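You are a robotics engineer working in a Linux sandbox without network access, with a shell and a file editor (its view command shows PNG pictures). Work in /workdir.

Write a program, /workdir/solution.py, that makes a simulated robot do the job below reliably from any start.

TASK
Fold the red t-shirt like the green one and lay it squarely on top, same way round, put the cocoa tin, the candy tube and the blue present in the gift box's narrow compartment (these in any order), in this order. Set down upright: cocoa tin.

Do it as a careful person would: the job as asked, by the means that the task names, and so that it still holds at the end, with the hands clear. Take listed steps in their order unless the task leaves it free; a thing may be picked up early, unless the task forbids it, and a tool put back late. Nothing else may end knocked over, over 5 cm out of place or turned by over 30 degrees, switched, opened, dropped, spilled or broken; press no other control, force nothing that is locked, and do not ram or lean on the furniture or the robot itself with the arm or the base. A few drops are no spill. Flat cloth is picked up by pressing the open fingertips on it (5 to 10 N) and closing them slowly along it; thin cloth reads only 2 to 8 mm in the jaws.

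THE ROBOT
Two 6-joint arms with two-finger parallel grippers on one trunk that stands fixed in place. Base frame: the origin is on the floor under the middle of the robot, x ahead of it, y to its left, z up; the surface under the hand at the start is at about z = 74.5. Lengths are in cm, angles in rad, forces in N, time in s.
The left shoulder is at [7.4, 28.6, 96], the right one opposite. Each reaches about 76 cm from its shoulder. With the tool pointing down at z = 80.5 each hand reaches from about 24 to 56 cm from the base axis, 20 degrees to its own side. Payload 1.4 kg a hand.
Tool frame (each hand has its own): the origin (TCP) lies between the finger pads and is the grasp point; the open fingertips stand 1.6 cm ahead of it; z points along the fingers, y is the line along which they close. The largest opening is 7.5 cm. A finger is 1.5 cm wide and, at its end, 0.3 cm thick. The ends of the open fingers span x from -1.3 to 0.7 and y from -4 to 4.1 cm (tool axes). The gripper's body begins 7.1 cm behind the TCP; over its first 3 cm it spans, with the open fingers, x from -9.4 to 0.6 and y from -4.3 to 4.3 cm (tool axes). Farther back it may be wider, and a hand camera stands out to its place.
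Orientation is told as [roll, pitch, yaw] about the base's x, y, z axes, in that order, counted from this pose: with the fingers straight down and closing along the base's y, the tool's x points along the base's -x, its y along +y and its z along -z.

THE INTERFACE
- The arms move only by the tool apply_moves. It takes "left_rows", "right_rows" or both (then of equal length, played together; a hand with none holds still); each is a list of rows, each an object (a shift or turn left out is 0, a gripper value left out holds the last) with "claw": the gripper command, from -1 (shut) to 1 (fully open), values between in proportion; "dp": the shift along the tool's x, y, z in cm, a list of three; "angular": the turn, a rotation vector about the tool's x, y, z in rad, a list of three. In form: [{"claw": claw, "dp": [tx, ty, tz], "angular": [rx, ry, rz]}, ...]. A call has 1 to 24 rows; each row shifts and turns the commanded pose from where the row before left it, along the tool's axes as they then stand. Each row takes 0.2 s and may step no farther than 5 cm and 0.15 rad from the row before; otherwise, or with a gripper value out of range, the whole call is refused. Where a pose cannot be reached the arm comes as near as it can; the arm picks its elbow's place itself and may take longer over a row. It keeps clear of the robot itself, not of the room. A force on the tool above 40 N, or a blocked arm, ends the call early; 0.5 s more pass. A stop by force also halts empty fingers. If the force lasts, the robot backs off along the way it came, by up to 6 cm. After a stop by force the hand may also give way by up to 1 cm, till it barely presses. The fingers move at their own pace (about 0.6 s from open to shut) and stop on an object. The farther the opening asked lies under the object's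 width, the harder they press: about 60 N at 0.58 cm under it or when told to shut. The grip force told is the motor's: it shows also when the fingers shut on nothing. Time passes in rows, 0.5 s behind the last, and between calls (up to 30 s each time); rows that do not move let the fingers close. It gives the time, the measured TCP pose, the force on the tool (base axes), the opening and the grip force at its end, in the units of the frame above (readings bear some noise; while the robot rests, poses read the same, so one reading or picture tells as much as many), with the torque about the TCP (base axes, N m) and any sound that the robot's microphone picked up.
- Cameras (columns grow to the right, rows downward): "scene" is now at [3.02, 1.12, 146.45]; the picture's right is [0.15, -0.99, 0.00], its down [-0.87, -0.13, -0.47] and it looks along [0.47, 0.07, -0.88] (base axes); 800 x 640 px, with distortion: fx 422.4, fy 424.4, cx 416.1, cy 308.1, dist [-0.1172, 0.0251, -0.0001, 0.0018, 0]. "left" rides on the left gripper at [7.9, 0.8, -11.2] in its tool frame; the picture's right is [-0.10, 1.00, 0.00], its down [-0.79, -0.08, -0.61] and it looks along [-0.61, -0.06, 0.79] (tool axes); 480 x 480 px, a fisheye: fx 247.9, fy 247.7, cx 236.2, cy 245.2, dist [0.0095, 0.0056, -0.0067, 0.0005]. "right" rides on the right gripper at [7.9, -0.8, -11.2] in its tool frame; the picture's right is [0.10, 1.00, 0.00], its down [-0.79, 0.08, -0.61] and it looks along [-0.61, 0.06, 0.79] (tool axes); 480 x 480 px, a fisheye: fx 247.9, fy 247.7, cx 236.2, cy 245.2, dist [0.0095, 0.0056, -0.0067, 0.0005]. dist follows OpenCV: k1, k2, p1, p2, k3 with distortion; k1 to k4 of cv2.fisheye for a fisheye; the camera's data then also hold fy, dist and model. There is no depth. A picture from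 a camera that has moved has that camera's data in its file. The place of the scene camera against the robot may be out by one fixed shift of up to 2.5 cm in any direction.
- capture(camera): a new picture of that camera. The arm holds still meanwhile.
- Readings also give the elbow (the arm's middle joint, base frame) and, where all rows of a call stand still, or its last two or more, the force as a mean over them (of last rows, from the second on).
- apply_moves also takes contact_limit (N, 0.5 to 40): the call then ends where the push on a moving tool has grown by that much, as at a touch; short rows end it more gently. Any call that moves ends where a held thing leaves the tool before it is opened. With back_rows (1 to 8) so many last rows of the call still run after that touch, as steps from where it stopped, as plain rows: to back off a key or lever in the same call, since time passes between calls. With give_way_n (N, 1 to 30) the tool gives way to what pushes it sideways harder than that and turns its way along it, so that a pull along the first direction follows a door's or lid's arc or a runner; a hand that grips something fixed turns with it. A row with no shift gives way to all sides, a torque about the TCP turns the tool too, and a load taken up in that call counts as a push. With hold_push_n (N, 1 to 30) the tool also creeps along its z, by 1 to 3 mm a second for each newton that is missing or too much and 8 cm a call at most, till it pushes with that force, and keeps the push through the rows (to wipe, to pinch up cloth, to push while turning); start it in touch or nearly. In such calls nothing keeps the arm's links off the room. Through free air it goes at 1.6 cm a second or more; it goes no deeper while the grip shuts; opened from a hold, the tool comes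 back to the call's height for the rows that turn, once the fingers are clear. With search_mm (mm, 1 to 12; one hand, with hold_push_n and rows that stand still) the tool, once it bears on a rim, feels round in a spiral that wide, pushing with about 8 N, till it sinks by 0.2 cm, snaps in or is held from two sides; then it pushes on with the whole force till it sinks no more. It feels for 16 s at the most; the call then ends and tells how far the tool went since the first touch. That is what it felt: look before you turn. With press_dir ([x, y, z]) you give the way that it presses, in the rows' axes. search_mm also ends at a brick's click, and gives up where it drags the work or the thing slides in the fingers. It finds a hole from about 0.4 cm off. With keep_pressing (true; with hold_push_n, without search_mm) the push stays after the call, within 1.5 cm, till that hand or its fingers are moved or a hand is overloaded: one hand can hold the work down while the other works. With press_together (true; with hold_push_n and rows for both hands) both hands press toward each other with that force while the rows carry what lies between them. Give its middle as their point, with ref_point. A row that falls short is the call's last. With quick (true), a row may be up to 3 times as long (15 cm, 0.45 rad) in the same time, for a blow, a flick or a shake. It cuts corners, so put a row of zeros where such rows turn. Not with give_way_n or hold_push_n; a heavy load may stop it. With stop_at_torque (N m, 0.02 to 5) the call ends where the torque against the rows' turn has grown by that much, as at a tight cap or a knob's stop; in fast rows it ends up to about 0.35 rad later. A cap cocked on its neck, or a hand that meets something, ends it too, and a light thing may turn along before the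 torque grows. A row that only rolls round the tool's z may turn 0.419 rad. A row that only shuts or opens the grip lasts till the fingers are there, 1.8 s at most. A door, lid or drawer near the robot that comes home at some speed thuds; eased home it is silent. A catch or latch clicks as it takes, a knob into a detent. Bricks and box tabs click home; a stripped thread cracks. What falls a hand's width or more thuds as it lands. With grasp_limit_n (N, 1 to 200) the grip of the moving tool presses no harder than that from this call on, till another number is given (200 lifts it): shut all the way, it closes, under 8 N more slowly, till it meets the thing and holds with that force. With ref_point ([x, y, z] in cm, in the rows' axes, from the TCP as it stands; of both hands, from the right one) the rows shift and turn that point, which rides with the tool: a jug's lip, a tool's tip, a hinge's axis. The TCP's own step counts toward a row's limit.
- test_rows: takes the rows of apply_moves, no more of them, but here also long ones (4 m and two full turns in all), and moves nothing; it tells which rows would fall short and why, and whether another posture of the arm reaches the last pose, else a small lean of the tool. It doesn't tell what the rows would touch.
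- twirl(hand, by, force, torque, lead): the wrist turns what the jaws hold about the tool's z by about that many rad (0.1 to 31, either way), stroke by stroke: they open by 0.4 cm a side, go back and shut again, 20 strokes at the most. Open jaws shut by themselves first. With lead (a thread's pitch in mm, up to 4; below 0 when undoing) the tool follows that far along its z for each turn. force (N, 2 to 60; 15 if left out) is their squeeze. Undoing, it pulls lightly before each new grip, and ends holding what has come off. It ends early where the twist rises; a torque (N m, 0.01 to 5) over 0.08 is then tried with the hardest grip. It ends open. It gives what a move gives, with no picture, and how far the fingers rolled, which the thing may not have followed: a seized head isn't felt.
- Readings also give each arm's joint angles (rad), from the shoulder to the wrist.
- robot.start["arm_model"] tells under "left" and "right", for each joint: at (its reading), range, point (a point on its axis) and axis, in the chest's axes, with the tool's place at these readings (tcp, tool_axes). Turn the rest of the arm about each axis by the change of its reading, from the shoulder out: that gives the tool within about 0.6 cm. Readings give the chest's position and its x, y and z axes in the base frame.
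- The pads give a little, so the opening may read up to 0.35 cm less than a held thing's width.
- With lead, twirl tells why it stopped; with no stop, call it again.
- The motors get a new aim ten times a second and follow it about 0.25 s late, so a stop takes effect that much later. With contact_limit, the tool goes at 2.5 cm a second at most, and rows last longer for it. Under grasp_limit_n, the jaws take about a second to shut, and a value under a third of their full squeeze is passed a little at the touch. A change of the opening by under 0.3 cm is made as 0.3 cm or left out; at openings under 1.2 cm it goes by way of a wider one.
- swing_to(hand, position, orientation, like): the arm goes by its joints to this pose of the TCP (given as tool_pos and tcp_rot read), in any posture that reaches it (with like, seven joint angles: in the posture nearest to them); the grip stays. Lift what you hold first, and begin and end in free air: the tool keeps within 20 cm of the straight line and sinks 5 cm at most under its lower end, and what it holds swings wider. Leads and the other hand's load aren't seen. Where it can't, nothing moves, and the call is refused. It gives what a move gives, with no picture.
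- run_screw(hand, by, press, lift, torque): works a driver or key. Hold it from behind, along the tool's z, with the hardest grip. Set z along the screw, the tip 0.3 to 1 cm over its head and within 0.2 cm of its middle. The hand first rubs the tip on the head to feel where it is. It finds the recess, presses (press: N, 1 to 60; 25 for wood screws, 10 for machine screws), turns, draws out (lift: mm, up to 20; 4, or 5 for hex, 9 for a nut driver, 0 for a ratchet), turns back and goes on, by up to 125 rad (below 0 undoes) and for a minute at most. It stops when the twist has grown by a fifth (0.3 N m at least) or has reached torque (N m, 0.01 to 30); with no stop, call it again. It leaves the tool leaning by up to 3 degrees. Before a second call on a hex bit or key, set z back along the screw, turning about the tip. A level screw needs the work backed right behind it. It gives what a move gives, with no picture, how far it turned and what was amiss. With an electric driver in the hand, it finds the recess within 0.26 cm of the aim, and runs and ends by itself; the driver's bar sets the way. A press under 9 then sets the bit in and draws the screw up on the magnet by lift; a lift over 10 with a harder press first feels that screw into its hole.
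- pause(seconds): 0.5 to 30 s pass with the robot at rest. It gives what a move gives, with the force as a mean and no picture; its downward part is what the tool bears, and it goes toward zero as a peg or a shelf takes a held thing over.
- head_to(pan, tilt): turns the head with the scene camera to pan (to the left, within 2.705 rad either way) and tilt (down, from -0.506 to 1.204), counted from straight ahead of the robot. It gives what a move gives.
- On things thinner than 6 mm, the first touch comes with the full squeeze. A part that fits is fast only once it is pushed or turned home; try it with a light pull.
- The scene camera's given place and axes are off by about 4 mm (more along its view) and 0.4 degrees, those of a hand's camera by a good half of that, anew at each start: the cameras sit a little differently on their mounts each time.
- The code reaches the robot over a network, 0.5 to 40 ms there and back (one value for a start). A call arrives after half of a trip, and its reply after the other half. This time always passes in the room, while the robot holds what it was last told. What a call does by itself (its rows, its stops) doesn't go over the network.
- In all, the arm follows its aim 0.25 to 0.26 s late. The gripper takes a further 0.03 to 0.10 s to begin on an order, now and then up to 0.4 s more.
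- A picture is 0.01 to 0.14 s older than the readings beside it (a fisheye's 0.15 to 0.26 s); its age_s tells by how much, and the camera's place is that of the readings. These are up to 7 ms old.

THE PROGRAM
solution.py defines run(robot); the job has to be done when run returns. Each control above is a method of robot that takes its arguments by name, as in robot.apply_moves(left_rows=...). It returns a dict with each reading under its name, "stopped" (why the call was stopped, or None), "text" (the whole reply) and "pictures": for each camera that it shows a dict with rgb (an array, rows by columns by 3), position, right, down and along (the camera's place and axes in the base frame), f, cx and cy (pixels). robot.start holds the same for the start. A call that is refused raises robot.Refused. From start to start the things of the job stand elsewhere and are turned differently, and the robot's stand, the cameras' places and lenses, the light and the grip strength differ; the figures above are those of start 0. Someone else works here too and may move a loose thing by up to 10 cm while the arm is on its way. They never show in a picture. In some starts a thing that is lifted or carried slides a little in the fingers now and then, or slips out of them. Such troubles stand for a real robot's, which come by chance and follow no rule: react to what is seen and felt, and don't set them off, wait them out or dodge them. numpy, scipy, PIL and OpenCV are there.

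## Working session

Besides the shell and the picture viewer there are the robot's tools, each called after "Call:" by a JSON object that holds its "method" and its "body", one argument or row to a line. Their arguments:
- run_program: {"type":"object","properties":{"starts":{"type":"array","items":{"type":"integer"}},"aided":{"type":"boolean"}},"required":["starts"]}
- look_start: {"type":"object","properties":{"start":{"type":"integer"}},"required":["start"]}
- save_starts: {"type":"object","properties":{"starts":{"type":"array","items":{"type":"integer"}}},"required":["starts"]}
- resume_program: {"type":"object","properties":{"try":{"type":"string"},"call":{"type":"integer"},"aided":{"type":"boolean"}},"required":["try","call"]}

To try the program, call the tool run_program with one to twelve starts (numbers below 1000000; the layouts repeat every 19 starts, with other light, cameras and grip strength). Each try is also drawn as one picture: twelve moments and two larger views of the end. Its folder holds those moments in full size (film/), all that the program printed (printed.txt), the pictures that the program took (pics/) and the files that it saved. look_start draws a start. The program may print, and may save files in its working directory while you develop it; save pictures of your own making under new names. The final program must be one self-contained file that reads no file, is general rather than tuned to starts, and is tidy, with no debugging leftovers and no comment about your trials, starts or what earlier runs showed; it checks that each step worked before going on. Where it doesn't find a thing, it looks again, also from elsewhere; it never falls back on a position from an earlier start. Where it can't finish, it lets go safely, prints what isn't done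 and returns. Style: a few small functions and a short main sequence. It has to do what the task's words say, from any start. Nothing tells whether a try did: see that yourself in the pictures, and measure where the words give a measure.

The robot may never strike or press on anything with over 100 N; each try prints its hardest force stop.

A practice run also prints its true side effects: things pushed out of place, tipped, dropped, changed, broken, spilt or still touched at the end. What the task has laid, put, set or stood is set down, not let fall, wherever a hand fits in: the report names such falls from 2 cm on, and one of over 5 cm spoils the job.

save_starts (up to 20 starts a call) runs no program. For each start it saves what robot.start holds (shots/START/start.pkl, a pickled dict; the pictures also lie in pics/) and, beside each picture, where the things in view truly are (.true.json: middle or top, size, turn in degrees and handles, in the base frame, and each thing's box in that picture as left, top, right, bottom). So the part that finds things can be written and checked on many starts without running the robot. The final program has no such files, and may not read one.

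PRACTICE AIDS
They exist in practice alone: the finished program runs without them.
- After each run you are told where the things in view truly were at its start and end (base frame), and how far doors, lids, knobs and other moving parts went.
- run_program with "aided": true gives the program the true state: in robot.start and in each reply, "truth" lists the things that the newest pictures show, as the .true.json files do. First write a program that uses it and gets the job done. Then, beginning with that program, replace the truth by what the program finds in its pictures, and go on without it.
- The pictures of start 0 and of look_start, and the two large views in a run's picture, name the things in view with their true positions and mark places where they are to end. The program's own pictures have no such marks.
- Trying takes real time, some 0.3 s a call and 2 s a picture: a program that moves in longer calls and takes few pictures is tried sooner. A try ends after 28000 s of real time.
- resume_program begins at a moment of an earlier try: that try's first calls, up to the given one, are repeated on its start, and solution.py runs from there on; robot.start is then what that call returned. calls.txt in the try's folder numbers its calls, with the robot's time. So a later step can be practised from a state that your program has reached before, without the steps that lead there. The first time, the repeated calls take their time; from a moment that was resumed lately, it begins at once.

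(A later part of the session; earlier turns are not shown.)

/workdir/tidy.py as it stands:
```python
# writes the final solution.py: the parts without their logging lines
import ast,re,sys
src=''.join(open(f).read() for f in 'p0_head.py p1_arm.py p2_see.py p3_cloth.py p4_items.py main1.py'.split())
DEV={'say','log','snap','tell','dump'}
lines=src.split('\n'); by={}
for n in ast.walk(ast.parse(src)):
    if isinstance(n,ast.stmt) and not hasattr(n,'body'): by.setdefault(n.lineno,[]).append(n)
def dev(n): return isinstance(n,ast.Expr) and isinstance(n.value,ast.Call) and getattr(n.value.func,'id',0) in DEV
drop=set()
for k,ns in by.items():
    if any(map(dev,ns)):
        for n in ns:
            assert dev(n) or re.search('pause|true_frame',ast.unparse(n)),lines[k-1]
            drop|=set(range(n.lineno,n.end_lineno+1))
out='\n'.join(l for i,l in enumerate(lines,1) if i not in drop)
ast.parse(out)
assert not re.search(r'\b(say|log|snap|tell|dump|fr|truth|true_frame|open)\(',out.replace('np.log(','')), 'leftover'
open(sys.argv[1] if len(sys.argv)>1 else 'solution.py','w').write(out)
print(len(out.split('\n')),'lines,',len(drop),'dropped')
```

View /workdir/v/f.png

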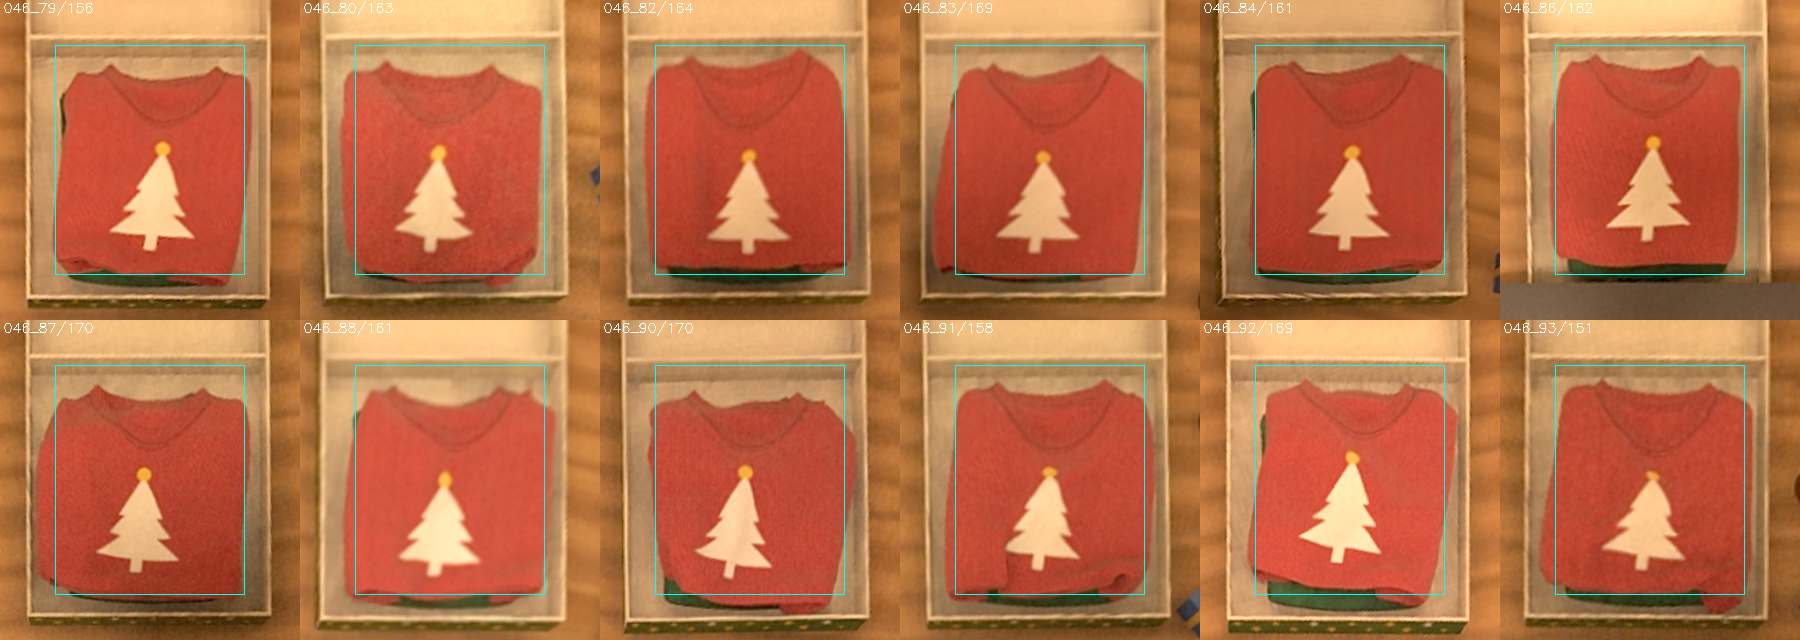

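```bash
cd /workdir; cat sum.py; ls p*.py main*.py; wc -l p*.py
```

```text
# sum.py RUN : one line per start with the final corners (near-left, near-right, far-right, far-left) in the green shirt's frame
import sys,glob,re,json,numpy as np
rows=[]
for d in sorted(glob.glob(f'runs/{sys.argv[1]}_*'),key=lambda d:int(d.split('start')[1])):
    L=open(d+'/log.txt').read().splitlines(); n=d.split('start')[1]
    tag=sys.argv[2] if len(sys.argv)>2 else 'END'
    e=[l for l in L if l.startswith('TRUE '+tag)]; k=int(sys.argv[3]) if len(sys.argv)>3 else -1
    w=' '.join(re.sub(r'[\[\]]','',l.split('widths')[1]).strip() for l in L if 'widths' in l)
    ed=[l for l in L if l.startswith('near')]; ed=ed[-1].replace('near ','').replace('edge v ','') if ed else ''
    bad=[L[i+1][:60] if l.startswith('TROUBLE') else l[:70] for i,l in enumerate(L) if l.startswith(('TROUBLE','LAPSE','RETRY'))]
    s=''
    if e:
        c=np.array(json.loads(re.search(r'corners (\[\[.*?\]\])',e[k])[1])); c=c[np.argsort((np.arctan2(c[:,1],c[:,0])-np.pi/2)%(2*np.pi))]
        neck=np.array(re.search(r'neck \[(.*?)\]',e[k])[1].split(),float); top=float(e[k].split()[-1])
        rows.append(np.r_[c.ravel(),neck,top]); s=' '.join('%5.1f,%5.1f'%tuple(p) for p in c)+' n%5.1f,%4.1f %.1f'%(*neck,top)
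    print('%3s'%n,s,'|',ed,'|',w,*bad[:3])
if rows:
    for f in (np.median,np.std): print('   ',' '.join('%5.1f'%x for x in f(rows,0)))
main1.py
main2.py
main3.py
main4.py
main5.py
main6.py
main7.py
p0_head.py
p1_arm.py
p2_see.py
p3_cloth.py
p4_items.py
pats.py
   62 p0_head.py
  274 p1_arm.py
  316 p2_see.py
  284 p3_cloth.py
  382 p4_items.py
   10 pats.py
 1328 total
```

```bash
cd /workdir; python tidy.py; wc solution.py; sed -n 1,420p solution.py
```

```text
1305 lines, 50 dropped
 1304  8915 65386 solution.py
"""Folds the red t-shirt onto the green one and packs three gifts into the box's narrow compartment.

Lengths are in cm and angles in rad. A hand's pose is the point between its fingertips and its
angles (yaw, tilt, roll). A thing's frame has u along it, away from the robot, and v to its left.
"""
import re
from contextlib import suppress

import cv2
import numpy as np
from scipy.optimize import least_squares
from scipy.spatial.transform import Rotation

rad = np.radians
UP = np.array([0., 0., 1.])
TABLE, CLOTH, BOX_FLOOR, PILE_EDGE, PILE_TOP, RIM = 74.5, 74.8, 74.9, 76.1, 77., 77.5


class Trouble(Exception):
    """A step did not work."""


def unit(angle):
    return np.array([np.cos(angle), np.sin(angle)])


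def heading(v):
    return np.arctan2(v[1], v[0])


def xyz(xy, z):
    return np.array([xy[0], xy[1], z], float)


def turned(vector):
    return Rotation.from_rotvec(vector).as_matrix()


def between(R, S):
    return Rotation.from_matrix(R.T @ S).as_rotvec()


class Frame:
    """A place and heading on the table."""

    def __init__(self, origin, yaw):
        self.o, self.yaw = np.array(origin[:2], float), yaw
        self.u, self.v = unit(yaw), unit(yaw + np.pi / 2)

    def __call__(self, u, v, z=None):
        p = self.o + u * self.u + v * self.v
        return p if z is None else xyz(p, z)

    def local(self, points):
        return (np.asarray(points)[..., :2] - self.o) @ np.c_[self.u, self.v]

    def world(self, points):
        return self.o + points @ np.array([self.u, self.v])

    def shifted(self, by):
        return Frame(self.o + by, self.yaw)


# ---------------------------------------------------------------- the arms

BASE = {'left': np.array([6., 30.]), 'right': np.array([6., -30.])}
DOWN = np.diag([-1., 1., -1.])
TIP, HAND_GAP = 1.6, 3.
STIFFNESS = 100 * np.array([80., 80, 80, 10, 10, 10])
PARK = {'left': ((22, 50, 98), rad([50, 0, 0])), 'right': ((29, -31, 111), rad([0, 32, 0]))}
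# An arm as balls: link (0 hand, 1 wrist, 2 forearm, 3 upper arm), place in that link, radius.
BALLS = np.array([
    [0, 0, 0, 0, .6], [0, 0, 0, -2.5, .8], [0, 0, 0, -5, .8], [0, -3.6, 0, -3.8, 1.2],
    [0, -1.5, 5.6, -9, .4], [0, -1.5, -5.6, -9, .4], [0, -9, 4.8, -9, .5], [0, -9, -4.8, -9, .5], [0, -9.6, 0, -9.6, .8], [0, -4.6, 0, -12.5, 2.6],
    [0, 9.7, 0, -12.5, 1.4], [0, 7, 0, -12, 1], [0, 4.5, 0, -12, 1], [0, 1.5, 0, -12, 1], [0, -4.6, 0, -16.2, 3.6],
    [1, -7.1, 0, 0, 3.5], [1, -3.5, 0, 0, 3.5], [1, 2.8, 0, 3, 1.5], [1, -.8, 0, -3.5, 4.3], [1, 0, 0, -6.6, 4.7],
    [2, -.5, 0, -4, 4.3], [2, -1.5, 0, -10, 3.4], [2, -1.2, 0, -13.5, 3.3], [2, -1, 0, -17, 3.2], [2, -1.5, 0, -22.5, 6],
    [3, 1, 0, -7, 4.5], [3, .5, 0, -16, 4.5]])
PLATE_MIDDLE, PLATE_HALF = np.array([-5.1, 0, -9 - TIP]), np.array([4.6, 5.4, 1])
RADII, BODY = BALLS[:, 4], slice(4, None)


def tool(angles):
    """The tool's axes: turned by yaw, the fingers tilted that way and rolled to its left."""
    return Rotation.from_euler('ZXY', [angles[0], angles[2], -angles[1]]).as_matrix() @ DOWN


def angles_of(R):
    yaw, roll, pitch = Rotation.from_matrix(R @ DOWN).as_euler('ZXY')
    return np.array([yaw, -pitch, roll])


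def posture(side, p, R):
    """The joints' places and axes in this pose, and how far (rad) the elbow and the others stay from their ends."""
    wrist = p - 4.4 * R[:, 0] - (16.6 + TIP) * R[:, 2]
    out = xyz(unit(heading(wrist[:2] - BASE[side])), 0)
    across = np.array([-out[1], out[0], 0])
    lean = np.arctan2(R[:, 2] @ out, R[2, 2]) % (2 * np.pi)
    shoulder = xyz(BASE[side], 96) + 2 * out
    fourth = wrist - 7.4 * (np.sin(lean) * out + np.cos(lean) * UP)
    r, z = (fourth - shoulder) @ out, fourth[2] - 96
    c = (r * r + z * z - 26.4 ** 2 - 25.2 ** 2) / (2 * 26.4 * 25.2)
    bend = np.arccos(np.clip(c, -1, 1))
    upper = np.arctan2(r, z) - np.arctan2(25.2 * np.sin(bend), 26.4 + 25.2 * np.cos(bend))
    elbow = shoulder + 26.4 * (np.sin(upper) * out + np.cos(upper) * UP)
    fifth = np.cos(lean) * out - np.sin(lean) * UP
    twist = np.arctan2(fifth @ R[:, 1], fifth @ R[:, 0])
    room = np.array([bend - .25 - 5 * max(c - 1, 0), min(2.81 - bend, 1.536 - abs(lean - upper - bend - .24), 2.059 - abs(twist))])
    return (np.array([shoulder - 2 * out, shoulder, elbow, fourth, wrist, wrist]),
            np.array([UP, across, across, across, fifth, R[:, 2]]), room)


def shape(side, p, R):
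    """The middles of the arm's balls in this pose, and the joints' room."""
    places, axes, room = posture(side, p, R)
    origins, frames = [p - TIP * R[:, 2]], [R]
    for k in (4, 3, 2):
        z = places[k] - places[k - 1]
        z /= np.linalg.norm(z)
        origins.append(places[k])
        frames.append(np.c_[np.cross(axes[1], z), axes[1], z])
    link = BALLS[:, 0].astype(int)
    return np.array(origins)[link] + np.einsum('kij,kj->ki', np.array(frames)[link], BALLS[:, 1:4]), room


def beyond(offsets):
    """The signed distance from the corner in which all of a row's offsets are below zero."""
    return np.linalg.norm(np.maximum(offsets, 0), axis=1) + np.minimum(offsets.max(1), 0)


def pushing(side, p, R, force):
    """The pose to command so that the soft arm, held at p and R, pushes with that force."""
    places, axes, _ = posture(side, p, R)
    levers = np.cross(axes, p - places)
    give = levers @ force / STIFFNESS
    return p + give @ levers, turned(give @ axes) @ R


class Arm:
    """One arm: p, R, angles and gap are what it was told; at, axes, width and force are what it reads."""

    def __init__(self, side, reply):
        self.side = side
        self.read(reply)
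        self.stay()
        self.gap, self.unsure = self.width, False

    def stay(self):
        self.p, self.R, self.angles = self.at, self.axes, angles_of(self.axes)

    def read(self, reply):
        self.axes = Rotation.from_euler('xyz', reply[self.side + '_tcp_rot']).as_matrix() @ DOWN
        self.at = np.array(reply[self.side + '_tool_pos']) + TIP * self.axes[:, 2]
        self.width, self.force = reply[self.side + '_width'], np.array(reply[self.side + '_force'])
        self.joints = list(reply[self.side + '_joint angles'])

    def row(self, p, R, gap):
        shift = self.R.T @ (p - TIP * R[:, 2] - self.p + TIP * self.R[:, 2])
        turn = between(self.R, R)
        self.p, self.R, self.gap = p, R, gap
        return {'dp': shift.tolist(), 'angular': turn.tolist(), 'claw': float(np.clip(gap / 3.75 - 1, -1, 1))}

    def drop(self, gap):
        """How far the lowest corner of the fingertips lies below the point between them."""
        return max(1.3 * self.R[2, 0], -.7 * self.R[2, 0]) + (gap / 2 + .3) * abs(self.R[2, 1])


class Rig:
    """Both arms, moved within their reach and clear of each other, the table and the wall."""

    def __init__(self, robot):
        self.robot = robot
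        self.L, self.R = self.arms = Arm('left', robot.start), Arm('right', robot.start)
        self.wall, self.spare, self.jolts = -42., np.array([.3, .12]), 1

    def read(self, reply):
        for arm in self.arms:
            arm.read(reply)
        return reply

    def lacks(self, poses, floor):
        """What (cm) the poses {arm: (point, axes)} lack of a safe distance from every limit."""
        every = [poses.get(arm, (arm.p, arm.R)) for arm in self.arms]
        shapes = [shape(arm.side, *pose) for arm, pose in zip(self.arms, every)]
        lack = []
        for arm, (balls, room), (other, _), (p, R) in zip(self.arms, shapes, shapes[::-1], every):
            x, y, z = balls.T
            platform = beyond(np.c_[x - 16, z - 86]) - RADII
            foot = beyond(np.c_[np.linalg.norm(balls[:, :2] - BASE[arm.side], axis=1), z - 99]) - RADII
            plate = beyond(np.abs((other - p) @ R - PLATE_MIDDLE) - PLATE_HALF) - RADII
            lack.append(HAND_GAP - plate.min())
            if arm in poses:
                lack += [20 * (self.spare - room).max(), 1.4 - platform.min(), max(8 - foot[:20].min(), 8.5 - (np.hypot(x, y) - RADII).min()),
                         floor + 2 - (z - RADII)[BODY].min(), self.wall - (y - RADII - np.clip(4 - x / 3, 0, 3))[BODY].min()]
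        gaps = np.linalg.norm(shapes[0][0][:, None] - shapes[1][0], axis=-1) - RADII - RADII[:, None]
        return np.maximum(np.r_[lack, HAND_GAP - gaps.min(1)], 0)

    def orient(self, wishes, floor=TABLE, weights=(1, 1, 1), lean=0., inertia=0.):
        """The poses nearest to the wishes {arm: (point, angles)} that the arms can take together."""
        wish = np.concatenate([angles for _, angles in wishes.values()])
        weights = np.tile(weights, len(wishes))

        def poses(change):
            angles = (wish + lean + change).reshape(-1, 3)
            return {arm: (np.array(p, float), a) for (arm, (p, _)), a in zip(wishes.items(), angles)}

        def cost(change):
            lack = self.lacks({arm: (p, tool(angles)) for arm, (p, angles) in poses(change).items()}, floor)
            return np.r_[weights * (lean + change), 2 * lack, inertia * change]

        return poses(least_squares(cost, np.zeros(len(wish)), x_scale=.15, ftol=1e-3, xtol=1e-3).x)

    def rows(self, ways, step, least):
        """The poses of the rows that lead straight through {arm: [(point, axes, gap), ...]}; what is None stays."""
        plan = {arm: [(arm.p, arm.R, arm.gap)] for arm in ways}
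        for goals in zip(*ways.values()):
            legs = {}
            for arm, goal in zip(ways, goals):
                p, R, gap = plan[arm][-1]
                q, S, wide = (old if new is None else new for old, new in zip((p, R, gap), goal))
                legs[arm] = p, q - p, R, between(R, S), gap, wide - gap
            sizes = np.array([[np.linalg.norm(leg[1]), np.linalg.norm(leg[3])] for leg in legs.values()])
            n = int(np.ceil(max(least, (sizes / [step, .13]).max(), (sizes @ [1, TIP]).max() / 4.9)))
            for arm, (p, shift, R, turn, gap, widen) in legs.items():
                plan[arm] += [(p + shift * t, R @ turned(turn * t), gap + widen * t) for t in np.arange(1, n + 1) / n]
        return {arm: poses[1:] for arm, poses in plan.items()}

    def play(self, plan, **options):
        """Plays rows {arm: poses} in one call. Gives how many were played and whether the last fell short."""
        before = {arm: (arm.p, arm.R, arm.gap) for arm in plan}
        call = {arm.side + '_rows': [arm.row(*pose) for pose in poses] for arm, poses in plan.items()}
        try:
            reply = self.read(self.robot.apply_moves(**call, **options))
        except self.robot.Refused as refusal:
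            for arm in plan:
                arm.p, arm.R, arm.gap = before[arm]
            raise Trouble(str(refusal))
        if reply['stopped']:
            for arm in plan:
                arm.stay()
                arm.unsure = True
            row = re.search(r'row (\d+).*the force', reply['stopped'])
            if not row or not self.jolts:
                raise Trouble(reply['stopped'])
            self.jolts -= 1
            return max(int(row[1]) - 2, 0), True
        short = {key.split()[0]: [float(n) for n in re.findall(r'\d+\.?\d*', text)] for key, text in reply.items() if 'out of reach' in key}
        if not short:
            return 24, False
        played = int(min(numbers[0] for numbers in short.values()))
        for arm, poses in plan.items():
            (p, R, _), (q, S, arm.gap) = ([before[arm]] + poses)[played - 1:played + 1]
            cm, turn = short.get(arm.side, (0, 0))[-2:]
            arm.p = q + (p - q) * min(1, cm / (np.linalg.norm(p - q) + 1e-6))
            arm.R = S @ turned(between(S, R) * min(1, turn / (np.linalg.norm(between(S, R)) + 1e-6)))
            arm.angles, arm.unsure = angles_of(arm.R), arm.unsure or arm.side in short
        return played, True

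    def move(self, ways, step=3., rows=1, **options):
        """Plays such rows, and goes on past a few that the arm cannot quite reach."""
        plan, lapses = self.rows(ways, step, rows), 0
        while any(plan.values()):
            played, short = self.play({arm: poses[:24] for arm, poses in plan.items()}, **options)
            plan = self.rows({arm: poses[played:] for arm, poses in plan.items()}, step, 1)
            lapses += short
            if lapses > 6:
                raise Trouble('a pose is out of reach')

    def travel(self, *stops, step=4.4, floor=TABLE, weights=(1, 1, 1), gap=None):
        """Moves through stops {arm: (point, angles)}, leaning the hands on the way as they need."""
        poses = {arm: (arm.p, arm.angles) for arm in stops[0]}
        ways = {arm: [] for arm in poses}
        for stop in stops:
            start, goal, lean = poses, self.orient(stop, floor, weights), 0.
            n = int(np.ceil(max(max(np.linalg.norm(goal[arm][0] - start[arm][0]) / step,
                                    np.linalg.norm(goal[arm][1] - start[arm][1]) / .125, 1) for arm in ways)))
            for t in np.arange(1, n + 1) / n:
                wishes = {arm: tuple(a + (b - a) * t for a, b in zip(start[arm], goal[arm])) for arm in ways}
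                poses = self.orient(wishes, floor, weights, lean, 1.5 * (t < 1))
                lean = np.concatenate([poses[arm][1] - wishes[arm][1] for arm in ways])
                for arm, (p, angles) in poses.items():
                    ways[arm].append((p, tool(angles), gap))
        self.move(ways, step=step * 1.01)
        for arm, (_, angles) in poses.items():
            arm.angles = angles

    def shift(self, shifts, step=1.5, floor=TABLE - 5, gap=None):
        """Shifts the commands by {arm: vector}, leaning the hands no more than they must."""
        self.travel({arm: (arm.p + by, arm.angles) for arm, by in shifts.items()}, step=step, floor=floor, weights=(3, 3, 3), gap=gap)

    def settle(self, goals, tries=2):
        """Shifts the commands until the readings are at the goals {arm: point}."""
        for _ in range(tries):
            off = {arm: .8 * np.clip(goal - arm.at, -2, 2) for arm, goal in goals.items()}
            if max(np.linalg.norm(o) for o in off.values()) < .25:
                break
            self.shift(off, step=.8)

    def steer(self, arm, p, angles, tries=2):
        """Moves the command by what the reading lacks of this whole pose, so that each joint makes up for its own lag."""
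        p, angles = self.orient({arm: (p, angles)}, TABLE - 2, (3, 3, 3))[arm]
        for _ in range(tries):
            self.travel({arm: (arm.p + p - arm.at, angles_of(tool(angles) @ arm.axes.T @ arm.R))}, step=1.2, floor=TABLE - 5, weights=(3, 3, 3))
            if np.linalg.norm(p - arm.at) < .4 or arm.p[2] < arm.at[2] - 3:
                break

    def jaws(self, arms, gap, **options):
        self.move({arm: [(None, None, gap)] for arm in arms}, rows=2, **options)

    def park(self, *arms):
        """Lifts the hands and takes them out of the scene camera's view."""
        arms = [arm for arm in arms or self.arms if np.linalg.norm(arm.p - PARK[arm.side][0]) > 3]
        if arms:
            self.travel({arm: (xyz(arm.p, max(arm.p[2], 88)), arm.angles) for arm in arms}, {arm: PARK[arm.side] for arm in arms})
        for arm in arms:
            if arm.unsure:
                self.reset(arm)

    def reset(self, arm):
        """Gives the arm its pose outright, since rows that fall short leave the commanded pose in doubt."""
        with suppress(self.robot.Refused):
            self.read(self.robot.swing_to(hand=arm.side, position=(arm.p - TIP * arm.R[:, 2]).tolist(), like=arm.joints,
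                                          orientation=Rotation.from_matrix(arm.R @ DOWN).as_euler('xyz').tolist()))
            arm.unsure = False

    def let_go(self):
        """Lowers whatever the hands hold, opens them and parks them."""
        holding = [arm for arm in self.arms if arm.gap < 1]
        if holding:
            self.travel({arm: (xyz(arm.p, min(arm.p[2], 83)), arm.angles) for arm in holding}, step=2, floor=RIM)
            self.jaws(holding, 4.)
        self.park()

# ---------------------------------------------------------------- seeing

def mirrored(half):
    half = np.array(half, float)
    return np.vstack([half, half[::-1] * [1, -1]])


SHIRT = mirrored([(0, 16.65), (26.2, 16.65), (25, 20.5), (34, 26), (41.1, 14.3), (44.1, 6.8), (45.1, 5.4), (43.6, 2.4)])
PILE = mirrored([(-11.3, 3), (-10.5, 8.15), (1.2, 8.75), (8.8, 8.95), (9.9, 6), (10.8, 4.9), (9.6, 2.2)])
BOX = mirrored([(-18, 12.5), (18, 12.5)])
HEAD_POSES = (.15, 1.05), (-.2, 1.), (.45, 1.1)
WOOD = .62, .87  # the table's colour as the logarithms of red / green and of green / blue


def disc(size):
    return cv2.getStructuringElement(cv2.MORPH_ELLIPSE, (size, size))


def closed(mask, size):
    return cv2.morphologyEx(mask.astype(np.uint8), cv2.MORPH_CLOSE, disc(size)) > 0


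def opened(mask, size=3):
    return cv2.morphologyEx(mask.astype(np.uint8), cv2.MORPH_OPEN, np.ones((size, size))) > 0


def grown(mask, size):
    return cv2.dilate(mask.astype(np.uint8), np.ones((size, size))) > 0


def largest(mask):
    n, labels, stats, _ = cv2.connectedComponentsWithStats(opened(mask).astype(np.uint8))
    return labels == 1 + stats[1:, 4].argmax() if n > 1 else labels > 0


def core(mask):
    """The inner part of a mask's convex hull."""
    hull = np.zeros(mask.shape, np.uint8)
    if mask.any():
        cv2.fillConvexPoly(hull, cv2.convexHull(cv2.findNonZero(mask.astype(np.uint8))), 1)
    return cv2.erode(hull, disc(41)) > 0


def hit(eye, rays, z):
    """Where the rays meet the level z."""
    return eye[:2] + rays[:, :2] * ((z - eye[2]) / np.minimum(rays[:, 2], -1e-3))[:, None]


def outside(points, polygon):
    """The signed distance of points from a polygon."""
    edges = np.roll(polygon, -1, 0) - polygon
    d = points[:, None] - polygon
    off = d - np.clip((d * edges).sum(-1) / ((edges * edges).sum(-1) + 1e-9), 0, 1)[..., None] * edges
    crossing = ((d[..., 1] < 0) != (d[..., 1] < edges[:, 1])) & (d[..., 0] < d[..., 1] * edges[:, 0] / (edges[:, 1] + 1e-9))
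    return np.linalg.norm(off, axis=-1).min(1) * np.where(crossing.sum(1) % 2, -1, 1)


def thinned(rows, count=150):
    return rows[::max(1, len(rows) // count)]


def robust_fit(misses, first, spreads, scales=(2, .8, .3)):
    """The values near 'first' (by their spreads) that make most misses small, and the share that is."""
    x = first = np.array(first, float)
    for scale in scales:
        def cost(x):
            m = misses(x)
            return np.r_[np.sign(m) * np.sqrt(np.log1p((m / scale) ** 2) * 60 / len(m)), (x - first) / spreads]
        x = least_squares(cost, x, x_scale=spreads, ftol=1e-4).x
    return x, np.mean(np.abs(misses(x)) < .6)


class View:
    """A picture, its camera, and where it shows which colours."""

    def __init__(self, picture, cast=(0., 0.), shift=0.):
        self.eye = np.array(picture['position'], float) + shift
        self.axes = np.array([picture['right'], picture['down'], picture['along']], float).T
        self.K = np.array([[picture['f'], 0, picture['cx']], [0, picture['fy'], picture['cy']], [0, 0, 1.]])
        self.dist = np.array(picture['dist'], float)
        self.lens = cv2.fisheye if picture['model'] == 'fisheye' else cv2
        self.colour = np.log(cv2.GaussianBlur(np.array(picture['rgb'], np.float32), (0, 0), .7) + 6)
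        r, g, b = self.colour.transpose(2, 0, 1)
        rg, gb, light = r - g - cast[0], g - b - cast[1], np.exp(r - cast[0])
        table = (np.hypot(rg - WOOD[0], gb - WOOD[1]) < .17) & (light > 70)
        if table.sum() > 3000:
            rg, gb = rg + WOOD[0] - np.median(rg[table]), gb + WOOD[1] - np.median(gb[table])
```

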